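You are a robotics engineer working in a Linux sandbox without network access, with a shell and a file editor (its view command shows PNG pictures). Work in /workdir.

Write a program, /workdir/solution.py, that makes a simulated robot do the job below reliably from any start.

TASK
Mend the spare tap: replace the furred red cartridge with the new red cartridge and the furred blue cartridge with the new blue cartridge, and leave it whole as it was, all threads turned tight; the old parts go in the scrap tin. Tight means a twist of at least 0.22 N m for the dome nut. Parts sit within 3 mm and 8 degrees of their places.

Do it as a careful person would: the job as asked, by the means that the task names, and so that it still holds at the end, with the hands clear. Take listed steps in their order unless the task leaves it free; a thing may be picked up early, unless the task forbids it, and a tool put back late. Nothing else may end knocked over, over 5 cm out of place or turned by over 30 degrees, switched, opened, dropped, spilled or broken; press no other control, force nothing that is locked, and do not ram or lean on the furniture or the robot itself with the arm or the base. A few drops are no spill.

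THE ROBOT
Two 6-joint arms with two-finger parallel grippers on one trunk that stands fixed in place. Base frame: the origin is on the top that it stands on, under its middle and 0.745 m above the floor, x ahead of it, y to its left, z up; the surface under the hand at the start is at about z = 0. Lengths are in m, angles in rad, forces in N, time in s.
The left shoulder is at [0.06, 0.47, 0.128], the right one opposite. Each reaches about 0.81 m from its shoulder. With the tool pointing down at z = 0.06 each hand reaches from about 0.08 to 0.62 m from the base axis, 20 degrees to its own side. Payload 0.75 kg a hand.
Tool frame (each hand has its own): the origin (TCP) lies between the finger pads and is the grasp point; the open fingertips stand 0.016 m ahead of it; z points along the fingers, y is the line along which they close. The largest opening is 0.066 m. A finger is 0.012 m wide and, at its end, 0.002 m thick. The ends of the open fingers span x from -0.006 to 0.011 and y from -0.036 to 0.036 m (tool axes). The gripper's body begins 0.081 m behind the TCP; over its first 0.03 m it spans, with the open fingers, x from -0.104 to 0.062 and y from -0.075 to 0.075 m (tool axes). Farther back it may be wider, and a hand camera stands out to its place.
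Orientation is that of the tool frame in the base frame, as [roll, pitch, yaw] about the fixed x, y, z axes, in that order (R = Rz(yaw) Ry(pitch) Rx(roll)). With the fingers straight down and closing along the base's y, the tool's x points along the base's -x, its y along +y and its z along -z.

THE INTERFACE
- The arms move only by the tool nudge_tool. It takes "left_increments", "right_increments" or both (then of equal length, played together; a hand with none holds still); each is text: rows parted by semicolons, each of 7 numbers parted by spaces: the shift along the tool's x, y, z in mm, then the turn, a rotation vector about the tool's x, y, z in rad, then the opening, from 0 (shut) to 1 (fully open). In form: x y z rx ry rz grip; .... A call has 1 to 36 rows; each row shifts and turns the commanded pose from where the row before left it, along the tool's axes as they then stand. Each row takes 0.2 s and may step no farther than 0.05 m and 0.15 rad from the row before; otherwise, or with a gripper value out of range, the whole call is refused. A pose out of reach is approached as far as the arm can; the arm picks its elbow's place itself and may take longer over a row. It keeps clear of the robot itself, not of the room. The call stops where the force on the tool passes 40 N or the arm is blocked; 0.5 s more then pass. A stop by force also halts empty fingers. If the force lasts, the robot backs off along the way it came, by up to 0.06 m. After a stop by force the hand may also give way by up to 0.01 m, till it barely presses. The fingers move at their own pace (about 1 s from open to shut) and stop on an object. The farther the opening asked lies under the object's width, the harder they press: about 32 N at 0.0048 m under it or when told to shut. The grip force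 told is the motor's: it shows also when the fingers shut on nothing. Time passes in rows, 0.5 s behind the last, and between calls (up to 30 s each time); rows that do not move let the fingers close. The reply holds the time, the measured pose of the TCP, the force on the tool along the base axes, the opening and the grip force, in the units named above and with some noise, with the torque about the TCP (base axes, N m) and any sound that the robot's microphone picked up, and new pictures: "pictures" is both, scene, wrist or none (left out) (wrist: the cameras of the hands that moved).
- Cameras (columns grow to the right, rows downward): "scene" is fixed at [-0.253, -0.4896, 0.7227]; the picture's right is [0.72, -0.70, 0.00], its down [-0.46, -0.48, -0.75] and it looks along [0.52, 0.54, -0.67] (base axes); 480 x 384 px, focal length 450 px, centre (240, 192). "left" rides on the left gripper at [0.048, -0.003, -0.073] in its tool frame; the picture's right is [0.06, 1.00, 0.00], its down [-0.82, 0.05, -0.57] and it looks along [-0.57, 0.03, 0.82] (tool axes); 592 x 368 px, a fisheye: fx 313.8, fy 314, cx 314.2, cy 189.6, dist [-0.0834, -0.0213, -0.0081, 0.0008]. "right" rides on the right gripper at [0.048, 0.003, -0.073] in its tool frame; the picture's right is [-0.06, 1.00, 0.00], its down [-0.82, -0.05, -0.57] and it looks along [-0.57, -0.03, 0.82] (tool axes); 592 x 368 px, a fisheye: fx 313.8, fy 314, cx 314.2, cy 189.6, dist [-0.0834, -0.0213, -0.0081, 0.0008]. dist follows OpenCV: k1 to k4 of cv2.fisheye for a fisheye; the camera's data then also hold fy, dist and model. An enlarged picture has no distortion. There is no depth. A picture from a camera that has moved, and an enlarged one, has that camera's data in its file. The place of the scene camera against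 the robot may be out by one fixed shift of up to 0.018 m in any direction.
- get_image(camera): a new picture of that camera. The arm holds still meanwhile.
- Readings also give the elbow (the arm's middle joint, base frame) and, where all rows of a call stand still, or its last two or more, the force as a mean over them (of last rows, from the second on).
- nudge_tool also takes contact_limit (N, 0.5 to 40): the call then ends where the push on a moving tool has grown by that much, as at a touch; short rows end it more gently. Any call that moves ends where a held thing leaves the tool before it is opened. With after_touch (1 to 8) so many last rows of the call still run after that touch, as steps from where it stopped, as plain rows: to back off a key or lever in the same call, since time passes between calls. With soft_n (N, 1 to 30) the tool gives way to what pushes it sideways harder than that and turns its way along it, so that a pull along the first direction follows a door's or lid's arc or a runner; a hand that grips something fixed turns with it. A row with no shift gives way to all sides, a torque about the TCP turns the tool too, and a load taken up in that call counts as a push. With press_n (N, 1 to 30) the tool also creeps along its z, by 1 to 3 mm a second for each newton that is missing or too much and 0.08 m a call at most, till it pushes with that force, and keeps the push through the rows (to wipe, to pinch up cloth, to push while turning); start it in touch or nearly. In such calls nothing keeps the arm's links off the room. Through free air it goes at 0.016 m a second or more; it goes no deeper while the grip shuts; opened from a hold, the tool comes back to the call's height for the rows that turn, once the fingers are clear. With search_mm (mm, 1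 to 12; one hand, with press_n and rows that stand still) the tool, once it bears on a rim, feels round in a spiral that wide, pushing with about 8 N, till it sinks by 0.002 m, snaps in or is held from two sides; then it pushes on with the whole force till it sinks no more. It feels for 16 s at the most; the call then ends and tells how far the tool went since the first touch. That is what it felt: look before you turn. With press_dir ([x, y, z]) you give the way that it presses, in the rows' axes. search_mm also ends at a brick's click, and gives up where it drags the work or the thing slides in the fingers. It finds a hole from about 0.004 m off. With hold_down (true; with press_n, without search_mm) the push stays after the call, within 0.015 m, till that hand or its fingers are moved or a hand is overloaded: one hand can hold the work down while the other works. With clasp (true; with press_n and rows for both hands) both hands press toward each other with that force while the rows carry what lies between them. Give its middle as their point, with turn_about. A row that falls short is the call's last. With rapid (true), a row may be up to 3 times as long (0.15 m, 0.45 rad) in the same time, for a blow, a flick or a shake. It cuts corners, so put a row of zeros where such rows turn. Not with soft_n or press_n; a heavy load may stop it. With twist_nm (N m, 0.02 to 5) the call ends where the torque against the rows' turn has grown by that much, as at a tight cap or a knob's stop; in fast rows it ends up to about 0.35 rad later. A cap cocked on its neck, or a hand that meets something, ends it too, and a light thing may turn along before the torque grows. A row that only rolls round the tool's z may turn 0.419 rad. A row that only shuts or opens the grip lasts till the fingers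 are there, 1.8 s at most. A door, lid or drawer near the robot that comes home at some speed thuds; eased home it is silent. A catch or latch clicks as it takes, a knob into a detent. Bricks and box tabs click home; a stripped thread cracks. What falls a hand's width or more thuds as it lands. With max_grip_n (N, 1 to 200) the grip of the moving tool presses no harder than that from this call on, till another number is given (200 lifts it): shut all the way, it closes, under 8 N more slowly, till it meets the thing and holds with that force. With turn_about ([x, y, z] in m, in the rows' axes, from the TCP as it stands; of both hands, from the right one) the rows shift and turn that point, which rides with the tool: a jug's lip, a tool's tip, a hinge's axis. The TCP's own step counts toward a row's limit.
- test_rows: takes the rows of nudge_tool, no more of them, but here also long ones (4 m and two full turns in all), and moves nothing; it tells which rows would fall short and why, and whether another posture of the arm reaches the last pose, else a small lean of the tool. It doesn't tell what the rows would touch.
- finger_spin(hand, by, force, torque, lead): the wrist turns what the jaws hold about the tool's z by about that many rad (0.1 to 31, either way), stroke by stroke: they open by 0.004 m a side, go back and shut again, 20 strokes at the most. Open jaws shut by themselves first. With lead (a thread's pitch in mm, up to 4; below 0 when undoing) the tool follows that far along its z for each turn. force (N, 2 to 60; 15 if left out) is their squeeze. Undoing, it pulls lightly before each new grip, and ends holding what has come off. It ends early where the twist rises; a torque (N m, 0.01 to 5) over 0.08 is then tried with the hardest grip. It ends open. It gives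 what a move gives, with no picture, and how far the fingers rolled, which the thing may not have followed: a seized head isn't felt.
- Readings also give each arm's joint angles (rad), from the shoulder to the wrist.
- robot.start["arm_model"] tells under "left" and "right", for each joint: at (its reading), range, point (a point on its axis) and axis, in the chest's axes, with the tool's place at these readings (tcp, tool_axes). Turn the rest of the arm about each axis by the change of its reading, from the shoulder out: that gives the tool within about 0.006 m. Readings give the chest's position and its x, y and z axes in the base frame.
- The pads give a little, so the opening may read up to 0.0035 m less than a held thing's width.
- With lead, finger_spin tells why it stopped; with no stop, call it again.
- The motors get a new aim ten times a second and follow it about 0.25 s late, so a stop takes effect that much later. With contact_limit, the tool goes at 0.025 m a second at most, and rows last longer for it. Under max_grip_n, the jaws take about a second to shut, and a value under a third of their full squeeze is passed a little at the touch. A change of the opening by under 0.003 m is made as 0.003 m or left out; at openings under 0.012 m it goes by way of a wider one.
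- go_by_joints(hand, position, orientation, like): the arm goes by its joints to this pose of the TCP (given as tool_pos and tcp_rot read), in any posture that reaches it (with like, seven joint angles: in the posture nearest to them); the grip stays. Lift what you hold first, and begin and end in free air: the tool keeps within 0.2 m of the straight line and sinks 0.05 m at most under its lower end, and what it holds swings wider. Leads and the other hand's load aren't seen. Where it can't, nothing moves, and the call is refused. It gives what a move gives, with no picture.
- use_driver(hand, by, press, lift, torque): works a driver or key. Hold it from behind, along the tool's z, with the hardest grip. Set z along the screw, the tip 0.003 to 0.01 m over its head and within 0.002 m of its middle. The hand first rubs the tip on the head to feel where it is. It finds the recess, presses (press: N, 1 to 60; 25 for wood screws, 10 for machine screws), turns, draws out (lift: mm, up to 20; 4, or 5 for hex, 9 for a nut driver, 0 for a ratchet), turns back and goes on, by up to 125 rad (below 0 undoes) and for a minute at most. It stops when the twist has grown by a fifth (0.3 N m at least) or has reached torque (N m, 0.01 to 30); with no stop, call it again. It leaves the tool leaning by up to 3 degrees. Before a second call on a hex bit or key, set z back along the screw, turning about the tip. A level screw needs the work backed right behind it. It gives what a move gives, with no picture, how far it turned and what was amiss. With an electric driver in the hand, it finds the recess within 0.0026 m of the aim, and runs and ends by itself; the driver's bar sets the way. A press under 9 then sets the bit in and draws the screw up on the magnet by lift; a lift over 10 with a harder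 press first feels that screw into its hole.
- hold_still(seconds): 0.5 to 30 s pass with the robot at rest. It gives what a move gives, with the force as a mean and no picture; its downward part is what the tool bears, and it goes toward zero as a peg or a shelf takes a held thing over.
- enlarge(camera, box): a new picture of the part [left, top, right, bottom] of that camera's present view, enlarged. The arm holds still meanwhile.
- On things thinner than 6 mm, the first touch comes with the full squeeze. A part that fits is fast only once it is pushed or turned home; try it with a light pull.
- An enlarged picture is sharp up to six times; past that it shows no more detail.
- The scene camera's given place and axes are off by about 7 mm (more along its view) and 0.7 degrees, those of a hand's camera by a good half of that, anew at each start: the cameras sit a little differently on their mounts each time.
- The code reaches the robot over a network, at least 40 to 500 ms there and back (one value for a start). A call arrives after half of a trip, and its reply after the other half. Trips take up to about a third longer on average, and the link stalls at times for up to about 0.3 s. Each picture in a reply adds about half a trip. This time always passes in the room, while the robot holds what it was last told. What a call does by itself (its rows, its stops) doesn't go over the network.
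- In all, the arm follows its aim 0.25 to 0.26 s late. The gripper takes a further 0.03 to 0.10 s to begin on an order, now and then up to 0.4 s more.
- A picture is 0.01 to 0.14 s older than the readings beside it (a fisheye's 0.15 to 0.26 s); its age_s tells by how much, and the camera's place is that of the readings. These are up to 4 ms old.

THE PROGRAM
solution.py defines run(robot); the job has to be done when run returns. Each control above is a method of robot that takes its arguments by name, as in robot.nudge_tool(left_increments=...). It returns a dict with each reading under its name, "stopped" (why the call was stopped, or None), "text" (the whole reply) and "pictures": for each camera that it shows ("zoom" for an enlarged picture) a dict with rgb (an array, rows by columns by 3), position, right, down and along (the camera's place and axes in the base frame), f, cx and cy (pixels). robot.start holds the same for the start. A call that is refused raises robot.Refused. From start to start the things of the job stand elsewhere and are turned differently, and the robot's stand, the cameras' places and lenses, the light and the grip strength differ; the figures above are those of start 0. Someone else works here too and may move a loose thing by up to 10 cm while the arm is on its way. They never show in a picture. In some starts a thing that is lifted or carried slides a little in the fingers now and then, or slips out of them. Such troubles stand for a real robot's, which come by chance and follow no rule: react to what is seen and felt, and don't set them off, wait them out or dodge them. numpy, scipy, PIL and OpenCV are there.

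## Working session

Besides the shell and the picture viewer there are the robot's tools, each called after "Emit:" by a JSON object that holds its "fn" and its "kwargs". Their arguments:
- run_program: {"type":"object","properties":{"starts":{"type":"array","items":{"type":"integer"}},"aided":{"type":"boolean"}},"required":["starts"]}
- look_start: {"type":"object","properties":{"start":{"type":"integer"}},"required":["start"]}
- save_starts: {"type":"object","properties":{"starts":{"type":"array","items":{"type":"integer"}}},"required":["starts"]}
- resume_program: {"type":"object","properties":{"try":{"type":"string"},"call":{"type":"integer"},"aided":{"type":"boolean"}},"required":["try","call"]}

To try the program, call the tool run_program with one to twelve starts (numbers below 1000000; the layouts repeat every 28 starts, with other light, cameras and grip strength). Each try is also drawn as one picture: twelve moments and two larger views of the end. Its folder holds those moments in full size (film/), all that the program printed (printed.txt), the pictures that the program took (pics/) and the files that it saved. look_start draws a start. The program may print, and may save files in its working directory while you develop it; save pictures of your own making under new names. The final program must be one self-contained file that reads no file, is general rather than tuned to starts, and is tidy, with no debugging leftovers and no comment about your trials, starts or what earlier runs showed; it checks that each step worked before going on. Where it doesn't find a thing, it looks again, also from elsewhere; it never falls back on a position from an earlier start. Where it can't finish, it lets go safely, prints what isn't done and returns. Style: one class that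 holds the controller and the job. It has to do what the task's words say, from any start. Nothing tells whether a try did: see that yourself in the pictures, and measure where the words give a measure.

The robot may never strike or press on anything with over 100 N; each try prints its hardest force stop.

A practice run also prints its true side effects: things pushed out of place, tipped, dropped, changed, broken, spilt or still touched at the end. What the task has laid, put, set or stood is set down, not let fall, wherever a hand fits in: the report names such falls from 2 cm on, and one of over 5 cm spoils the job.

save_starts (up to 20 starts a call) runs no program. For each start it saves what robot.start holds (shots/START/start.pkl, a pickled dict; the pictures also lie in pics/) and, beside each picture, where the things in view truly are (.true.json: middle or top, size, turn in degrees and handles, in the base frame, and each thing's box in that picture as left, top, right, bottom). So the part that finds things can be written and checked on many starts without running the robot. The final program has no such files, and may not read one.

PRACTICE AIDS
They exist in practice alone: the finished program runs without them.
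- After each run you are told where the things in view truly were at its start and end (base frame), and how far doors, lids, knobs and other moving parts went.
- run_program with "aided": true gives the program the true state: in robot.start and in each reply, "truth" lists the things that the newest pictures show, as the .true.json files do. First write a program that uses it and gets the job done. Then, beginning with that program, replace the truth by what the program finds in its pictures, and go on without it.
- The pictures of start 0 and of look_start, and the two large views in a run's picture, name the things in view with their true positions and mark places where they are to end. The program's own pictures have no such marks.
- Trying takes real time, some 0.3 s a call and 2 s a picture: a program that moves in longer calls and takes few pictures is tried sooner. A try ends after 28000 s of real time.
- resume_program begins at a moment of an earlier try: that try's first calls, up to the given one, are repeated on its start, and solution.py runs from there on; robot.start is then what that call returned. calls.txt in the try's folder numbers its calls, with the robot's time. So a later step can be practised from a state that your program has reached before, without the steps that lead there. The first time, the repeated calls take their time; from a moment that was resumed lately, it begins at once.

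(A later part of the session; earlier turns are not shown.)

Emit:
{"fn": "run_program", "kwargs": {"starts": [112,113,114,115,116,117,118,119,120,121,122,123]}}

```text
start 112: the program ran to its end; ended at 2092 s after 956 calls; force stops 2, the hardest at 40 N; side effects: none; picture: runs/044_start112/film.png
truly, at the start (base frame, m): new red cartridge middle [0.13, -0.271, 0.04], turned -118.0 degrees; new blue cartridge middle [0.403, -0.045, 0.025], turned -142.0 degrees; dome nut middle [0.26, 0.04, 0.086], turned -90.0 degrees; hot tap head middle [0.26, 0.04, 0.123], turned -90.0 degrees; dome nut middle [0.26, -0.14, 0.086], turned -90.0 degrees; cold tap head middle [0.26, -0.14, 0.123], turned -90.0 degrees; scrap top [0.26, 0.178, 0.013], turned -90.0 degrees; spare tap middle [0.219, -0.05, 0.079], turned -90.0 degrees; scrap tin middle [0.26, 0.178, 0.021], turned -90.0 degrees; spare tap leaflet middle [0.512, 0.008, 0.133], turned -90.0 degrees; green work board middle [0.23, -0.05, 0.005], turned -90.0 degrees
truly, at the end (base frame, m): new red cartridge middle [0.257, 0.039, 0.094], turned -89.0 degrees; dome nut middle [0.259, 0.039, 0.086], turned 44.0 degrees; hot tap head middle [0.259, 0.039, 0.123], turned -90.0 degrees; dome nut middle [0.259, -0.141, 0.086], turned 109.0 degrees; cold tap head middle [0.259, -0.141, 0.123], turned -90.0 degrees; furred red cartridge middle [0.298, 0.188, 0.044], turned 0.0 degrees; furred blue cartridge middle [0.224, 0.192, 0.044], turned -90.0 degrees; scrap top [0.261, 0.177, 0.013], turned -90.0 degrees; scrap tin middle [0.261, 0.177, 0.021], turned -90.0 degrees; spare tap middle [0.218, -0.051, 0.079], turned -90.0 degrees; green work board middle [0.23, -0.051, 0.005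], turned -90.0 degrees; spare tap leaflet middle [0.514, 0.008, 0.133], turned -90.0 degrees

start 113: the program ran to its end; ended at 1571 s after 875 calls; force stops 1, the hardest at 40 N; side effects: none; picture: runs/044_start113/film.png
truly, at the start (base frame, m): new red cartridge middle [0.21, -0.249, 0.04], turned -85.0 degrees; new blue cartridge middle [0.313, -0.235, 0.04], turned 5.0 degrees; dome nut middle [0.36, 0.04, 0.086], turned -90.0 degrees; hot tap head middle [0.36, 0.04, 0.123], turned -90.0 degrees; dome nut middle [0.36, -0.14, 0.086], turned -90.0 degrees; cold tap head middle [0.36, -0.14, 0.123], turned -90.0 degrees; scrap top [0.36, 0.178, 0.013], turned -90.0 degrees; spare tap middle [0.319, -0.05, 0.079], turned -90.0 degrees; green work board middle [0.33, -0.05, 0.005], turned -90.0 degrees; scrap tin middle [0.36, 0.178, 0.021], turned -90.0 degrees; spare tap leaflet middle [0.631, -0.12, 0.133], turned -93.0 degrees
truly, at the end (base frame, m): new red cartridge middle [0.359, 0.041, 0.094], turned -90.0 degrees; dome nut middle [0.36, 0.041, 0.086], turned -1.0 degrees; hot tap head middle [0.36, 0.041, 0.123], turned -91.0 degrees; dome nut middle [0.361, -0.139, 0.086], turned -27.0 degrees; cold tap head middle [0.361, -0.139, 0.123], turned -89.0 degrees; furred red cartridge middle [0.364, 0.191, 0.044], turned 0.0 degrees; furred blue cartridge middle [0.323, 0.195, 0.044], turned -90.0 degrees; scrap top [0.361, 0.178, 0.013], turned -90.0 degrees; scrap tin middle [0.361, 0.178, 0.021], turned -90.0 degrees; spare tap middle [0.319, -0.049, 0.079], turned -90.0 degrees; green work board middle [0.33, -0.049, 0.005], turned -90.0 degrees; spare tap leaflet middle [0.631, -0.12, 0.133], turned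 -93.0 degrees

start 114: the program ran to its end; ended at 1683 s after 940 calls; force stops 3, the hardest at 45 N; side effects: none; picture: runs/044_start114/film.png
truly, at the start (base frame, m): new red cartridge middle [0.171, -0.198, 0.04], turned 7.0 degrees; new blue cartridge middle [0.414, -0.258, 0.014], turned -91.0 degrees; dome nut middle [0.26, 0.09, 0.086], turned -90.0 degrees; hot tap head middle [0.26, 0.09, 0.123], turned -90.0 degrees; dome nut middle [0.26, -0.09, 0.086], turned -90.0 degrees; cold tap head middle [0.26, -0.09, 0.123], turned -90.0 degrees; scrap top [0.26, 0.228, 0.013], turned -90.0 degrees; spare tap middle [0.219, 0.0, 0.079], turned -90.0 degrees; scrap tin middle [0.26, 0.228, 0.021], turned -90.0 degrees; spare tap leaflet middle [0.529, 0.111, 0.133], turned -95.0 degrees; green work board middle [0.23, 0.0, 0.005], turned -90.0 degrees
truly, at the end (base frame, m): dome nut middle [0.261, 0.091, 0.086], turned 45.0 degrees; hot tap head middle [0.261, 0.091, 0.123], turned -89.0 degrees; dome nut middle [0.261, -0.089, 0.086], turned -125.0 degrees; cold tap head middle [0.261, -0.089, 0.123], turned -90.0 degrees; furred red cartridge middle [0.302, 0.244, 0.044], turned 0.0 degrees; furred blue cartridge middle [0.225, 0.245, 0.044], turned -89.0 degrees; scrap top [0.261, 0.227, 0.013], turned -90.0 degrees; scrap tin middle [0.261, 0.227, 0.021], turned -90.0 degrees; spare tap middle [0.219, 0.001, 0.079], turned -90.0 degrees; spare tap leaflet middle [0.529, 0.111, 0.133], turned -95.0 degrees; green work board middle [0.23, 0.0, 0.005], turned -90.0 degrees

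start 115: the program ran to its end; ended at 1597 s after 891 calls; force stops 1, the hardest at 40 N; side effects: none; picture: runs/044_start115/film.png
truly, at the start (base frame, m): new red cartridge middle [0.227, -0.203, 0.04], turned -132.0 degrees; new blue cartridge middle [0.395, -0.22, 0.04], turned -164.0 degrees; dome nut middle [0.31, 0.09, 0.086], turned -90.0 degrees; hot tap head middle [0.31, 0.09, 0.123], turned -90.0 degrees; dome nut middle [0.31, -0.09, 0.086], turned -90.0 degrees; cold tap head middle [0.31, -0.09, 0.123], turned -90.0 degrees; scrap top [0.31, 0.228, 0.013], turned -90.0 degrees; spare tap middle [0.269, 0.0, 0.079], turned -90.0 degrees; scrap tin middle [0.31, 0.228, 0.021], turned -90.0 degrees; green work board middle [0.28, 0.0, 0.005], turned -90.0 degrees; spare tap leaflet middle [0.549, 0.104, 0.133], turned -91.0 degrees
truly, at the end (base frame, m): dome nut middle [0.31, 0.089, 0.086], turned 57.0 degrees; hot tap head middle [0.31, 0.09, 0.123], turned -90.0 degrees; dome nut middle [0.309, -0.091, 0.086], turned 64.0 degrees; cold tap head middle [0.309, -0.091, 0.123], turned -89.0 degrees; furred red cartridge middle [0.31, 0.243, 0.044], turned 0.0 degrees; furred blue cartridge middle [0.271, 0.246, 0.044], turned -90.0 degrees; scrap top [0.311, 0.227, 0.013], turned -90.0 degrees; scrap tin middle [0.311, 0.227, 0.021], turned -90.0 degrees; spare tap leaflet middle [0.549, 0.104, 0.133], turned -91.0 degrees; spare tap middle [0.268, 0.0, 0.079], turned -90.0 degrees; green work board middle [0.28, 0.0, 0.005], turned -90.0 degrees

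start 116: the program ran to its end; ended at 1719 s after 979 calls; force stops 2, the hardest at 40 N; side effects: none; picture: runs/044_start116/film.png
truly, at the start (base frame, m): new red cartridge middle [0.299, -0.24, 0.04], turned 39.0 degrees; new blue cartridge middle [0.5, -0.036, 0.016], turned 76.0 degrees; dome nut middle [0.36, 0.09, 0.086], turned -90.0 degrees; hot tap head middle [0.36, 0.09, 0.123], turned -90.0 degrees; dome nut middle [0.36, -0.09, 0.086], turned -90.0 degrees; cold tap head middle [0.36, -0.09, 0.123], turned -90.0 degrees; scrap top [0.36, 0.228, 0.013], turned -90.0 degrees; spare tap middle [0.319, 0.0, 0.079], turned -90.0 degrees; green work board middle [0.33, 0.0, 0.005], turned -90.0 degrees; scrap tin middle [0.36, 0.228, 0.021], turned -90.0 degrees; spare tap leaflet middle [0.62, -0.01, 0.133], turned -89.0 degrees
truly, at the end (base frame, m): dome nut middle [0.36, 0.09, 0.086], turned 63.0 degrees; hot tap head middle [0.36, 0.09, 0.123], turned -90.0 degrees; dome nut middle [0.36, -0.09, 0.086], turned 41.0 degrees; cold tap head middle [0.36, -0.09, 0.123], turned -91.0 degrees; furred red cartridge middle [0.395, 0.242, 0.044], turned 0.0 degrees; furred blue cartridge middle [0.325, 0.248, 0.044], turned -91.0 degrees; scrap top [0.361, 0.227, 0.013], turned -90.0 degrees; scrap tin middle [0.361, 0.227, 0.021], turned -90.0 degrees; spare tap middle [0.318, 0.0, 0.079], turned -90.0 degrees; green work board middle [0.33, 0.0, 0.005], turned -90.0 degrees

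start 117: the program ran to its end; ended at 1668 s after 899 calls; force stops 2, the hardest at 40 N; side effects: none; picture: runs/044_start117/film.png
truly, at the start (base frame, m): new red cartridge middle [0.272, -0.22, 0.04], turned 152.0 degrees; new blue cartridge middle [0.464, -0.135, 0.04], turned 99.0 degrees; dome nut middle [0.36, 0.04, 0.086], turned -90.0 degrees; hot tap head middle [0.36, 0.04, 0.123], turned -90.0 degrees; dome nut middle [0.36, -0.14, 0.086], turned -90.0 degrees; cold tap head middle [0.36, -0.14, 0.123], turned -90.0 degrees; scrap top [0.36, 0.178, 0.013], turned -90.0 degrees; spare tap middle [0.319, -0.05, 0.079], turned -90.0 degrees; green work board middle [0.33, -0.05, 0.005], turned -90.0 degrees; scrap tin middle [0.36, 0.178, 0.021], turned -90.0 degrees; spare tap leaflet middle [0.632, -0.092, 0.133], turned -87.0 degrees
truly, at the end (base frame, m): dome nut middle [0.361, 0.04, 0.086], turned -18.0 degrees; hot tap head middle [0.361, 0.04, 0.123], turned -90.0 degrees; dome nut middle [0.361, -0.14, 0.086], turned 96.0 degrees; cold tap head middle [0.361, -0.14, 0.123], turned -90.0 degrees; furred red cartridge middle [0.36, 0.187, 0.044], turned -1.0 degrees; furred blue cartridge middle [0.394, 0.195, 0.044], turned 179.0 degrees; scrap top [0.361, 0.178, 0.013], turned -90.0 degrees; scrap tin middle [0.361, 0.178, 0.021], turned -90.0 degrees; spare tap middle [0.32, -0.05, 0.079], turned -90.0 degrees; green work board middle [0.33, -0.05, 0.005], turned -90.0 degrees; spare tap leaflet middle [0.632, -0.092, 0.133], turned -87.0 degrees

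start 118: the program ran to its end; ended at 1963 s after 940 calls; force stops 2, the hardest at 40 N; side effects: none; picture: runs/044_start118/film.png
truly, at the start (base frame, m): new red cartridge middle [0.214, -0.247, 0.04], turned -90.0 degrees; new blue cartridge middle [0.452, 0.042, 0.04], turned 49.0 degrees; dome nut middle [0.36, 0.04, 0.086], turned -90.0 degrees; hot tap head middle [0.36, 0.04, 0.123], turned -90.0 degrees; dome nut middle [0.36, -0.14, 0.086], turned -90.0 degrees; cold tap head middle [0.36, -0.14, 0.123], turned -90.0 degrees; scrap top [0.36, 0.178, 0.013], turned -90.0 degrees; spare tap middle [0.319, -0.05, 0.079], turned -90.0 degrees; scrap tin middle [0.36, 0.178, 0.021], turned -90.0 degrees; green work board middle [0.33, -0.05, 0.005], turned -90.0 degrees; spare tap leaflet middle [0.626, -0.131, 0.133], turned -88.0 degrees
truly, at the end (base frame, m): new blue cartridge middle [0.357, -0.142, 0.094], turned -90.0 degrees; dome nut middle [0.36, 0.038, 0.086], turned -2.0 degrees; hot tap head middle [0.36, 0.038, 0.123], turned -90.0 degrees; dome nut middle [0.36, -0.142, 0.086], turned 91.0 degrees; cold tap head middle [0.36, -0.142, 0.123], turned -90.0 degrees; furred red cartridge middle [0.362, 0.189, 0.044], turned 0.0 degrees; furred blue cartridge middle [0.328, 0.162, 0.044], turned 45.0 degrees; scrap top [0.361, 0.177, 0.013], turned -90.0 degrees; scrap tin middle [0.361, 0.177, 0.021], turned -90.0 degrees; spare tap middle [0.319, -0.052, 0.079], turned -90.0 degrees; green work board middle [0.33, -0.051, 0.005], turned -90.0 degrees; spare tap leaflet middle [0.626, -0.131, 0.133], turned -88.0 degrees

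start 119: the program ran to its end; ended at 1818 s after 1007 calls; force stops 1, the hardest at 40 N; side effects: none; picture: runs/044_start119/film.png
truly, at the start (base frame, m): new red cartridge middle [0.255, -0.179, 0.04], turned -167.0 degrees; new blue cartridge middle [0.458, -0.057, 0.04], turned -128.0 degrees; dome nut middle [0.36, 0.09, 0.086], turned -90.0 degrees; hot tap head middle [0.36, 0.09, 0.123], turned -90.0 degrees; dome nut middle [0.36, -0.09, 0.086], turned -90.0 degrees; cold tap head middle [0.36, -0.09, 0.123], turned -90.0 degrees; scrap top [0.36, 0.228, 0.013], turned -90.0 degrees; scrap tin middle [0.36, 0.228, 0.021], turned -90.0 degrees; spare tap middle [0.319, 0.0, 0.079], turned -90.0 degrees; green work board middle [0.33, 0.0, 0.005], turned -90.0 degrees; spare tap leaflet middle [0.64, 0.009, 0.133], turned -86.0 degrees
truly, at the end (base frame, m): new red cartridge middle [0.358, 0.092, 0.094], turned -90.0 degrees; dome nut middle [0.36, 0.091, 0.086], turned 8.0 degrees; hot tap head middle [0.36, 0.091, 0.123], turned -90.0 degrees; dome nut middle [0.36, -0.089, 0.086], turned -137.0 degrees; cold tap head middle [0.36, -0.089, 0.123], turned -90.0 degrees; furred red cartridge middle [0.361, 0.243, 0.044], turned 0.0 degrees; furred blue cartridge middle [0.322, 0.249, 0.044], turned -90.0 degrees; scrap top [0.361, 0.227, 0.013], turned -90.0 degrees; scrap tin middle [0.361, 0.227, 0.021], turned -90.0 degrees; spare tap middle [0.319, 0.001, 0.079], turned -90.0 degrees; green work board middle [0.33, 0.001, 0.005], turned -90.0 degrees

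start 120: the program ran to its end; ended at 1687 s after 941 calls; force stops 2, the hardest at 40 N; side effects: none; picture: runs/044_start120/film.png
truly, at the start (base frame, m): new red cartridge middle [0.247, -0.235, 0.04], turned 122.0 degrees; new blue cartridge middle [0.466, -0.092, 0.04], turned -88.0 degrees; dome nut middle [0.36, 0.04, 0.086], turned -90.0 degrees; hot tap head middle [0.36, 0.04, 0.123], turned -90.0 degrees; dome nut middle [0.36, -0.14, 0.086], turned -90.0 degrees; cold tap head middle [0.36, -0.14, 0.123], turned -90.0 degrees; scrap top [0.36, 0.178, 0.013], turned -90.0 degrees; spare tap middle [0.319, -0.05, 0.079], turned -90.0 degrees; scrap tin middle [0.36, 0.178, 0.021], turned -90.0 degrees; green work board middle [0.33, -0.05, 0.005], turned -90.0 degrees; spare tap leaflet middle [0.649, -0.01, 0.133], turned -89.0 degrees
truly, at the end (base frame, m): dome nut middle [0.36, 0.04, 0.086], turned 0.0 degrees; hot tap head middle [0.359, 0.04, 0.123], turned -91.0 degrees; dome nut middle [0.36, -0.14, 0.086], turned 156.0 degrees; cold tap head middle [0.36, -0.14, 0.123], turned -90.0 degrees; furred red cartridge middle [0.361, 0.192, 0.044], turned 1.0 degrees; furred blue cartridge middle [0.323, 0.193, 0.044], turned -90.0 degrees; scrap top [0.361, 0.177, 0.013], turned -90.0 degrees; scrap tin middle [0.361, 0.177, 0.021], turned -90.0 degrees; spare tap middle [0.318, -0.05, 0.079], turned -90.0 degrees; green work board middle [0.33, -0.05, 0.005], turned -90.0 degrees

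start 121: the program ran to its end; ended at 1795 s after 1016 calls; force stops 3, the hardest at 45 N; side effects: none; picture: runs/044_start121/film.png
truly, at the start (base frame, m): new red cartridge middle [0.213, -0.202, 0.04], turned -11.0 degrees; new blue cartridge middle [0.488, -0.178, 0.011], turned 77.0 degrees; dome nut middle [0.31, 0.09, 0.086], turned -90.0 degrees; hot tap head middle [0.31, 0.09, 0.123], turned -90.0 degrees; dome nut middle [0.31, -0.09, 0.086], turned -90.0 degrees; cold tap head middle [0.31, -0.09, 0.123], turned -90.0 degrees; scrap top [0.31, 0.228, 0.013], turned -90.0 degrees; spare tap middle [0.269, 0.0, 0.079], turned -90.0 degrees; green work board middle [0.28, 0.0, 0.005], turned -90.0 degrees; scrap tin middle [0.31, 0.228, 0.021], turned -90.0 degrees; spare tap leaflet middle [0.582, 0.048, 0.133], turned -92.0 degrees
truly, at the end (base frame, m): dome nut middle [0.309, 0.09, 0.086], turned -4.0 degrees; hot tap head middle [0.309, 0.09, 0.123], turned -90.0 degrees; dome nut middle [0.308, -0.09, 0.086], turned -135.0 degrees; cold tap head middle [0.308, -0.09, 0.123], turned -90.0 degrees; furred red cartridge middle [0.313, 0.243, 0.044], turned 0.0 degrees; furred blue cartridge middle [0.273, 0.244, 0.044], turned -90.0 degrees; scrap top [0.31, 0.228, 0.013], turned -90.0 degrees; scrap tin middle [0.31, 0.228, 0.021], turned -90.0 degrees; spare tap middle [0.267, 0.0, 0.079], turned -90.0 degrees; green work board middle [0.279, 0.0, 0.005], turned -90.0 degrees; spare tap leaflet middle [0.584, 0.049, 0.133], turned -92.0 degrees

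start 122: the program ran to its end; ended at 1725 s after 963 calls; force stops 1, the hardest at 40 N; side effects: none; picture: runs/044_start122/film.png
truly, at the start (base frame, m): new red cartridge middle [0.184, -0.241, 0.04], turned -19.0 degrees; new blue cartridge middle [0.412, 0.04, 0.011], turned 103.0 degrees; dome nut middle [0.26, 0.09, 0.086], turned -90.0 degrees; hot tap head middle [0.26, 0.09, 0.123], turned -90.0 degrees; dome nut middle [0.26, -0.09, 0.086], turned -90.0 degrees; cold tap head middle [0.26, -0.09, 0.123], turned -90.0 degrees; scrap top [0.26, 0.228, 0.013], turned -90.0 degrees; spare tap middle [0.219, 0.0, 0.079], turned -90.0 degrees; scrap tin middle [0.26, 0.228, 0.021], turned -90.0 degrees; green work board middle [0.23, 0.0, 0.005], turned -90.0 degrees; spare tap leaflet middle [0.543, 0.022, 0.133], turned -92.0 degrees
truly, at the end (base frame, m): new red cartridge middle [0.258, 0.09, 0.094], turned -88.0 degrees; dome nut middle [0.261, 0.09, 0.086], turned -139.0 degrees; hot tap head middle [0.261, 0.09, 0.123], turned -90.0 degrees; dome nut middle [0.26, -0.09, 0.086], turned 46.0 degrees; cold tap head middle [0.26, -0.09, 0.123], turned -90.0 degrees; furred red cartridge middle [0.262, 0.244, 0.044], turned 1.0 degrees; furred blue cartridge middle [0.22, 0.243, 0.044], turned -91.0 degrees; scrap top [0.261, 0.227, 0.013], turned -90.0 degrees; scrap tin middle [0.261, 0.227, 0.021], turned -90.0 degrees; spare tap middle [0.219, 0.0, 0.079], turned -90.0 degrees; green work board middle [0.23, 0.0, 0.005], turned -90.0 degrees

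start 123: the program ran to its end; ended at 1580 s after 872 calls; force stops 1, the hardest at 40 N; side effects: none; picture: runs/044_start123/film.png
truly, at the start (base frame, m): new red cartridge middle [0.214, -0.225, 0.04], turned 142.0 degrees; new blue cartridge middle [0.368, -0.256, 0.04], turned -166.0 degrees; dome nut middle [0.31, 0.09, 0.086], turned -90.0 degrees; hot tap head middle [0.31, 0.09, 0.123], turned -90.0 degrees; dome nut middle [0.31, -0.09, 0.086], turned -90.0 degrees; cold tap head middle [0.31, -0.09, 0.123], turned -90.0 degrees; scrap top [0.31, 0.228, 0.013], turned -90.0 degrees; spare tap middle [0.269, 0.0, 0.079], turned -90.0 degrees; scrap tin middle [0.31, 0.228, 0.021], turned -90.0 degrees; green work board middle [0.28, 0.0, 0.005], turned -90.0 degrees; spare tap leaflet middle [0.568, -0.056, 0.133], turned -81.0 degrees
truly, at the end (base frame, m): dome nut middle [0.31, 0.089, 0.086], turned -7.0 degrees; hot tap head middle [0.31, 0.089, 0.123], turned -91.0 degrees; dome nut middle [0.31, -0.091, 0.086], turned -12.0 degrees; cold tap head middle [0.31, -0.091, 0.123], turned -90.0 degrees; furred red cartridge middle [0.312, 0.241, 0.044], turned 0.0 degrees; furred blue cartridge middle [0.273, 0.243, 0.044], turned -90.0 degrees; scrap top [0.311, 0.227, 0.013], turned -90.0 degrees; scrap tin middle [0.311, 0.227, 0.021], turned -90.0 degrees; spare tap middle [0.268, -0.001, 0.079], turned -90.0 degrees; green work board middle [0.28, -0.001, 0.005], turned -90.0 degrees; spare tap leaflet middle [0.568, -0.056, 0.133], turned -81.0 degrees
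```

```bash
cd /workdir && ls -la solution.py && ls -d runs/044_* && ls runs/044_start112 && sed -n 520,545p solution.py && grep -n "^class \|^def " solution.py
```

```text
-rw-r--r-- 1 agent agent 88672 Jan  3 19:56 solution.py
runs/044_start112
runs/044_start113
runs/044_start114
runs/044_start115
runs/044_start116
runs/044_start117
runs/044_start118
runs/044_start119
runs/044_start120
runs/044_start121
runs/044_start122
runs/044_start123
calls.txt
film
film.png
pics
printed.txt
solution.py
        """Swings every joint to and fro to learn its dead band."""
        middle, swing = arm.joints, np.radians([1.5, 2.5, 1.5, 1.5, 1.5, 1.5]) * [1, 1, 1, 1, 1, -1]
        guess, ends = arm.play.copy(), []
        for way in (1, -1, 1, -1, 1):
            start, command = arm.joints, arm.joints + arm.slack
            goal = middle + way * swing
            self.follow(arm, [start + (goal - start) * k for k in (0.3, 0.6, 0.8, 0.92, 1.0)], rest=1)
            ends.append(way * (goal + way * guess - command - (arm.joints - start)) / 2)
        arm.play = np.clip(np.mean(ends[1:], 0), 0.3 * guess, 3 * guess)
        arm.slack = np.sign(swing) * arm.play

    def jaws(self, arm, gap, force=200):
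        """Opens the fingers to a gap, or shuts them (gap 0) with a force."""
        arm.grip = min(gap / FULL_GAP, 1.0)
        self.send(arm, [np.zeros(6)], max_grip_n=force)

    def rest(self, seconds=0.5):
        self.read(self.robot.hold_still(seconds=seconds))


    # ------------------------------------------------------------------ keeping clear

    def fixtures(self, arm, skip=()):
        """The tap, the furniture that is not named in `skip`, and what the robot stands on."""
        things = TAP + [box for name, box in self.furniture.items() if name not in skip]
        post = self.in_tap_frame(arm, np.zeros(3))
50:class Trouble(Exception):
54:def turn(vector):
58:def turn_of(matrix):
62:def unit(vector):
67:def wrap(angle, period=360.0):
71:def heading(vector):
75:def upright(yaw):
79:def downward(yaw, lean=0.0):
84:def lattice(*axes):
88:def block(middle, half, rounding=0.0, axes=np.eye(3)):
101:def hand_outline(gap):
114:def rings(*sizes):
120:def make_shape(pieces, **measures):
159:def compose(first, second):
164:def invert(pose):
169:def raised(pose, height):
173:def tilt_of(axes):
177:def tipped(axes, tilt):
182:def stands(pose):
186:def ramp(value, low, high):
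191:def climb(score, spread, rounds, crowd=36):
205:def project(lens, points):
218:def sight_lines(lens, pixels):
231:def sample(image, pixels, order=1):
235:def find_edges(image, usable, pixels, normals, reach):
250:def edge_normals(to_pixels, points, tangents, outwards):
258:class TapMender:
1645:def run(robot):
```

```bash
cd /workdir && for d in runs/044_*; do echo "$d calls=$(wc -l < $d/calls.txt) printed=$(wc -c < $d/printed.txt)"; done; head -20 runs/044_start112/calls.txt | cut -c1-220
```

```text
runs/044_start112 calls=956 printed=0
runs/044_start113 calls=875 printed=0
runs/044_start114 calls=940 printed=0
runs/044_start115 calls=891 printed=0
runs/044_start116 calls=979 printed=0
runs/044_start117 calls=899 printed=0
runs/044_start118 calls=940 printed=0
runs/044_start119 calls=1007 printed=0
runs/044_start120 calls=941 printed=0
runs/044_start121 calls=1016 printed=0
runs/044_start122 calls=963 printed=0
runs/044_start123 calls=872 printed=0
1 2.8 s nudge_tool
2 7.4 s nudge_tool
3 9.4 s nudge_tool
4 10.9 s hold_still
5 11.4 s enlarge
6 13.4 s nudge_tool
7 14.9 s hold_still
8 15.4 s enlarge
9 21.9 s nudge_tool
10 23.4 s hold_still
11 23.8 s get_image
12 28.5 s nudge_tool
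13 30.0 s hold_still
14 30.5 s get_image
15 32.5 s nudge_tool
16 34.0 s hold_still
17 34.5 s get_image
18 38.1 s nudge_tool
19 39.6 s hold_still
20 40.0 s get_image
```

View /workdir/runs/044_start112/film.png

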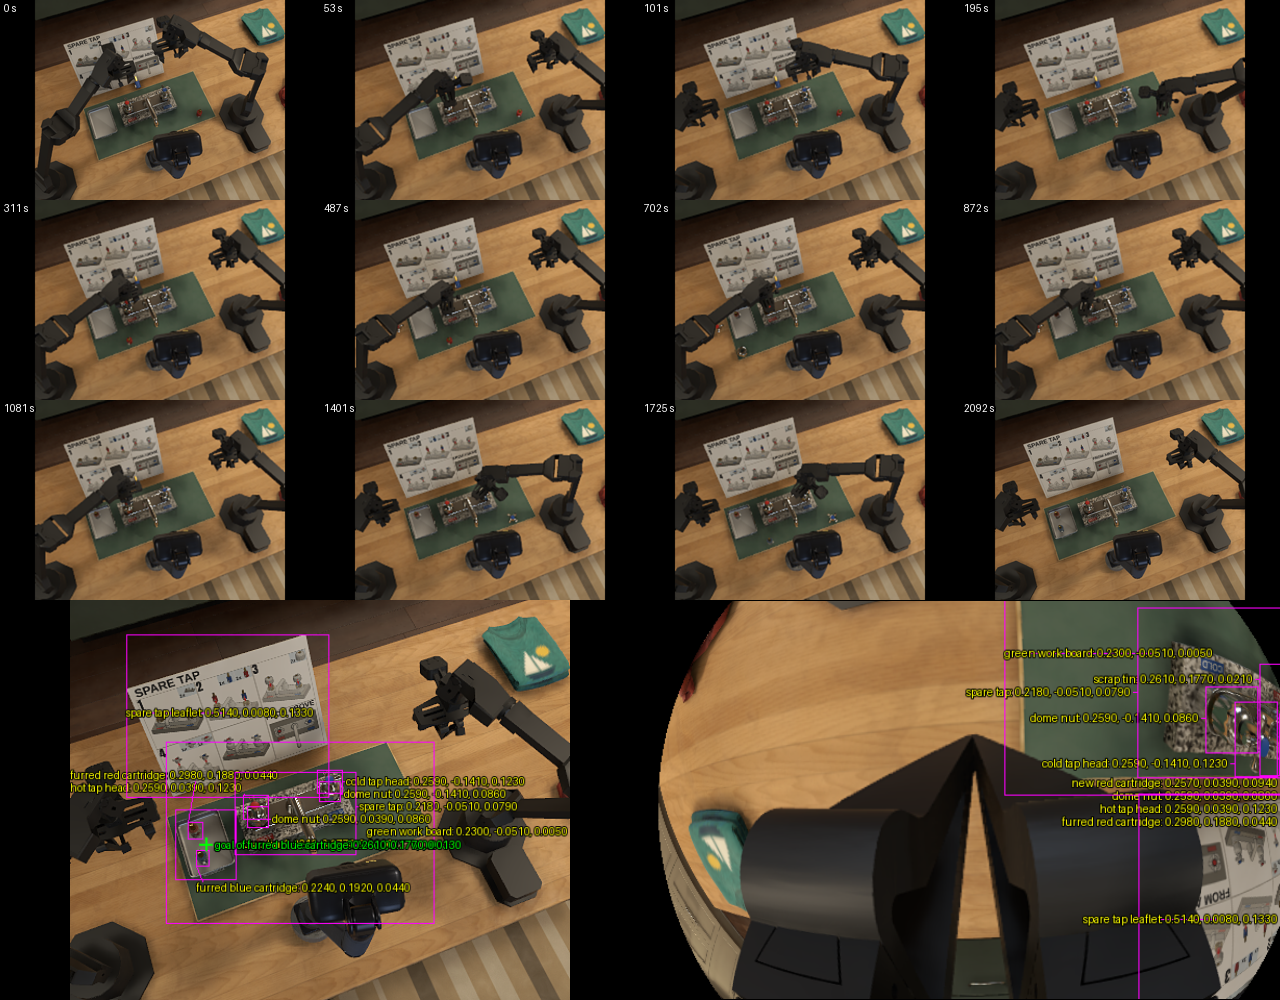

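View /workdir/runs/044_start121/film.png

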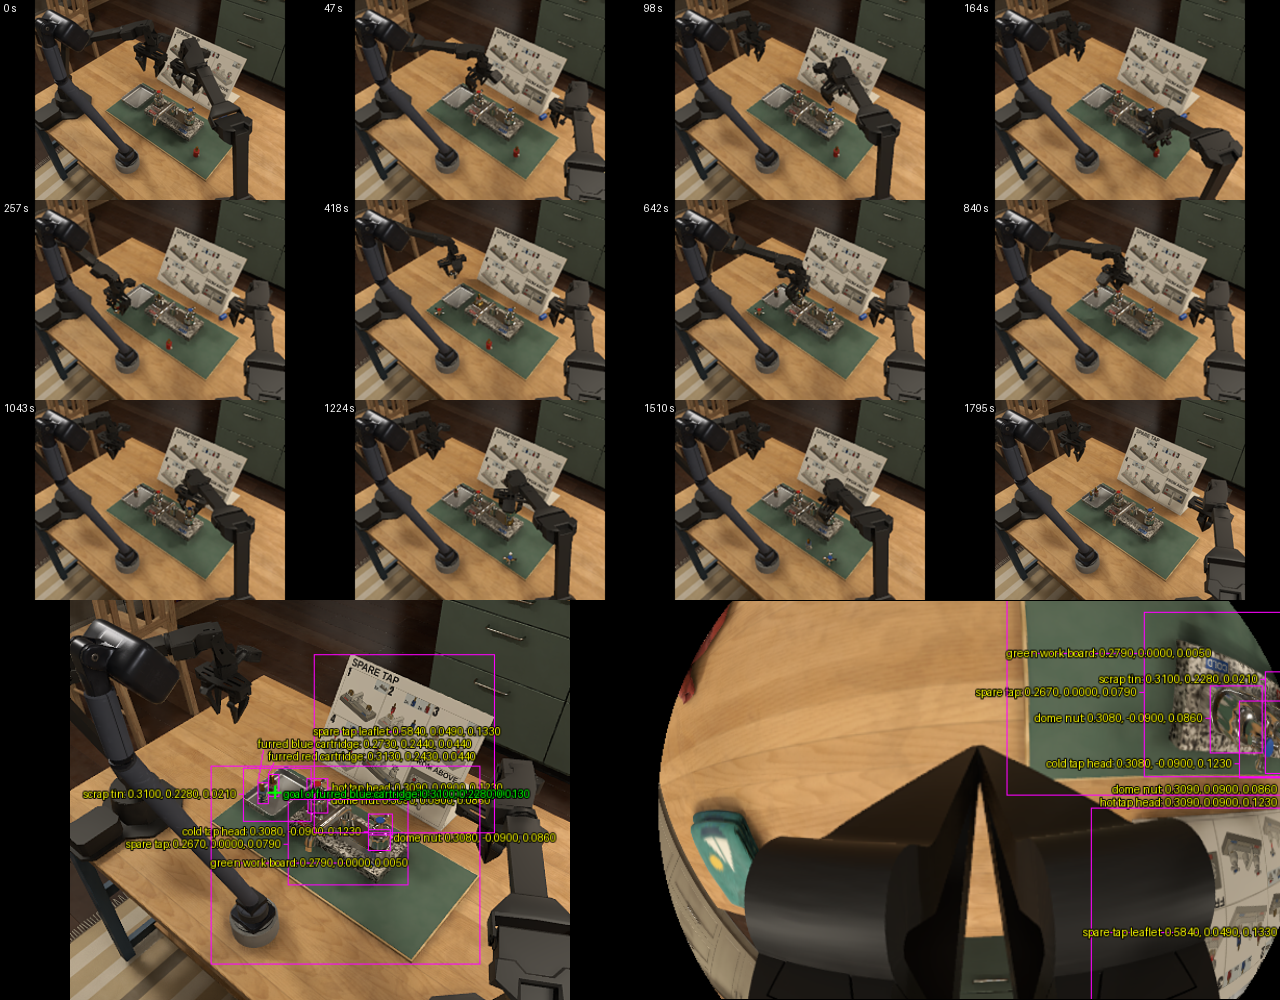

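```bash
cd /workdir && cmp solution.py runs/044_start112/solution.py && echo same; sed -n 1,48p solution.py; grep -n -i "tight\|torque" solution.py
```

```text
same
"""Mend the spare tap: swap both furred cartridges for new ones and put the tap together again.

All places are in the tap's frame: its origin lies on the table midway between the two valves,
x points away from the spout's mouth, y towards the hot valve and z up.
"""
from itertools import islice, product
from types import SimpleNamespace

import cv2
import numpy as np
from scipy.ndimage import gaussian_filter1d, map_coordinates
from scipy.spatial.transform import Rotation

# The robot.
JOINTS = [0, 1, 3, 4, 5, 6]
FULL_GAP = 0.066
# How far each of an arm's errors (see make_arm) may be expected to lie from its first guess.
ERROR_SPREAD = np.array([0.01] * 3 + [0.04] * 3 + [0.005] * 3 + [0.008] * 3 + [0.02, 0.02, 0.004, 0.05])
# Corners of a finger's outline in the tool frame, y counted outwards from its pad.
FINGER = np.array([[0.0135, 0.0148, -0.0100], [0.00965, 0.0, 0.0155],
                   [-0.0005, -0.0002, 0.0155], [-0.0179, 0.0047, -0.0300]])

# Where the shut fingers end.
FINGERTIP = np.array([0.0046, 0.0, 0.0155])
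# How stiffly the joints follow their aim, in N m per rad.
STIFFNESS = np.array([220, 220, 220, 40, 40, 20])

# The tap, the slab under it and the green of the board under that.
BOARD_Z, SLAB_Z = 0.009, 0.0365
SLAB = (-0.060, 0.060, -0.135, 0.135)
BOARD = (-0.1662, 0.1058, -0.296, 0.296)
VALVE_Y, BOSS_Z, SPINDLE_Z = 0.09, 0.078, 0.125
CAP_Z, CAP_RADIUS = 0.139, 0.0099
# Half the scrap tin's length and width, the heights of its floor and rim, and the leaflet's lean and half width.
TIN, TIN_FLOOR, TIN_RIM = (0.075, 0.055), 0.013, 0.033
LEAFLET_LEAN, LEAFLET_HALF = 0.62, 0.21
UP = np.array([0.0, 0.0, 1.0])

# The agreement between a picture and a part's shape from which the part counts as seen.
PLAINLY_SEEN = 0.25
# The wrist's torque reading (N m) at which a dome nut is tight, with the wrist's own friction allowed for.
TIGHT = 0.45
# The nut's pitch, and by how many degrees one stroke of the wrist turns it.
PITCH, STROKE = 0.0015, 300
# How far from its foot a lying cartridge is gripped, and what the fingers then read.
BODY_GRIP, BODY_WIDTH = 0.032, 0.0238
ATTEMPTS = 5

41:# The wrist's torque reading (N m) at which a dome nut is tight, with the wrist's own friction allowed for.
42:TIGHT = 0.45
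1379:        """The tool's axes over the valve from which the wrist can roll a whole stroke that way (1 tightens)."""
1392:        """Rolls the wrist alone by so many degrees (above 0 tightens); returns why it was stopped, or None."""
1468:        """Lowers the nut onto its thread, runs it down and turns it tight."""
1479:            start, tight = arm.joints[5], False
1480:            while not tight and np.degrees(arm.joints[5] - start) < STROKE - 10:
1483:                if stopped and "torque" not in stopped:
1485:                tight = stopped and self.tighten(arm)
1489:            if tight and turned < 2 * 360:
1491:            if tight:
1493:        raise Trouble(f"the {nut.name} does not get tight")
1495:    def tighten(self, arm):
1496:        """Twists on in small steps; tells whether the torque of a tight nut was reached."""
1499:            if arm.moment[2] > TIGHT:
```

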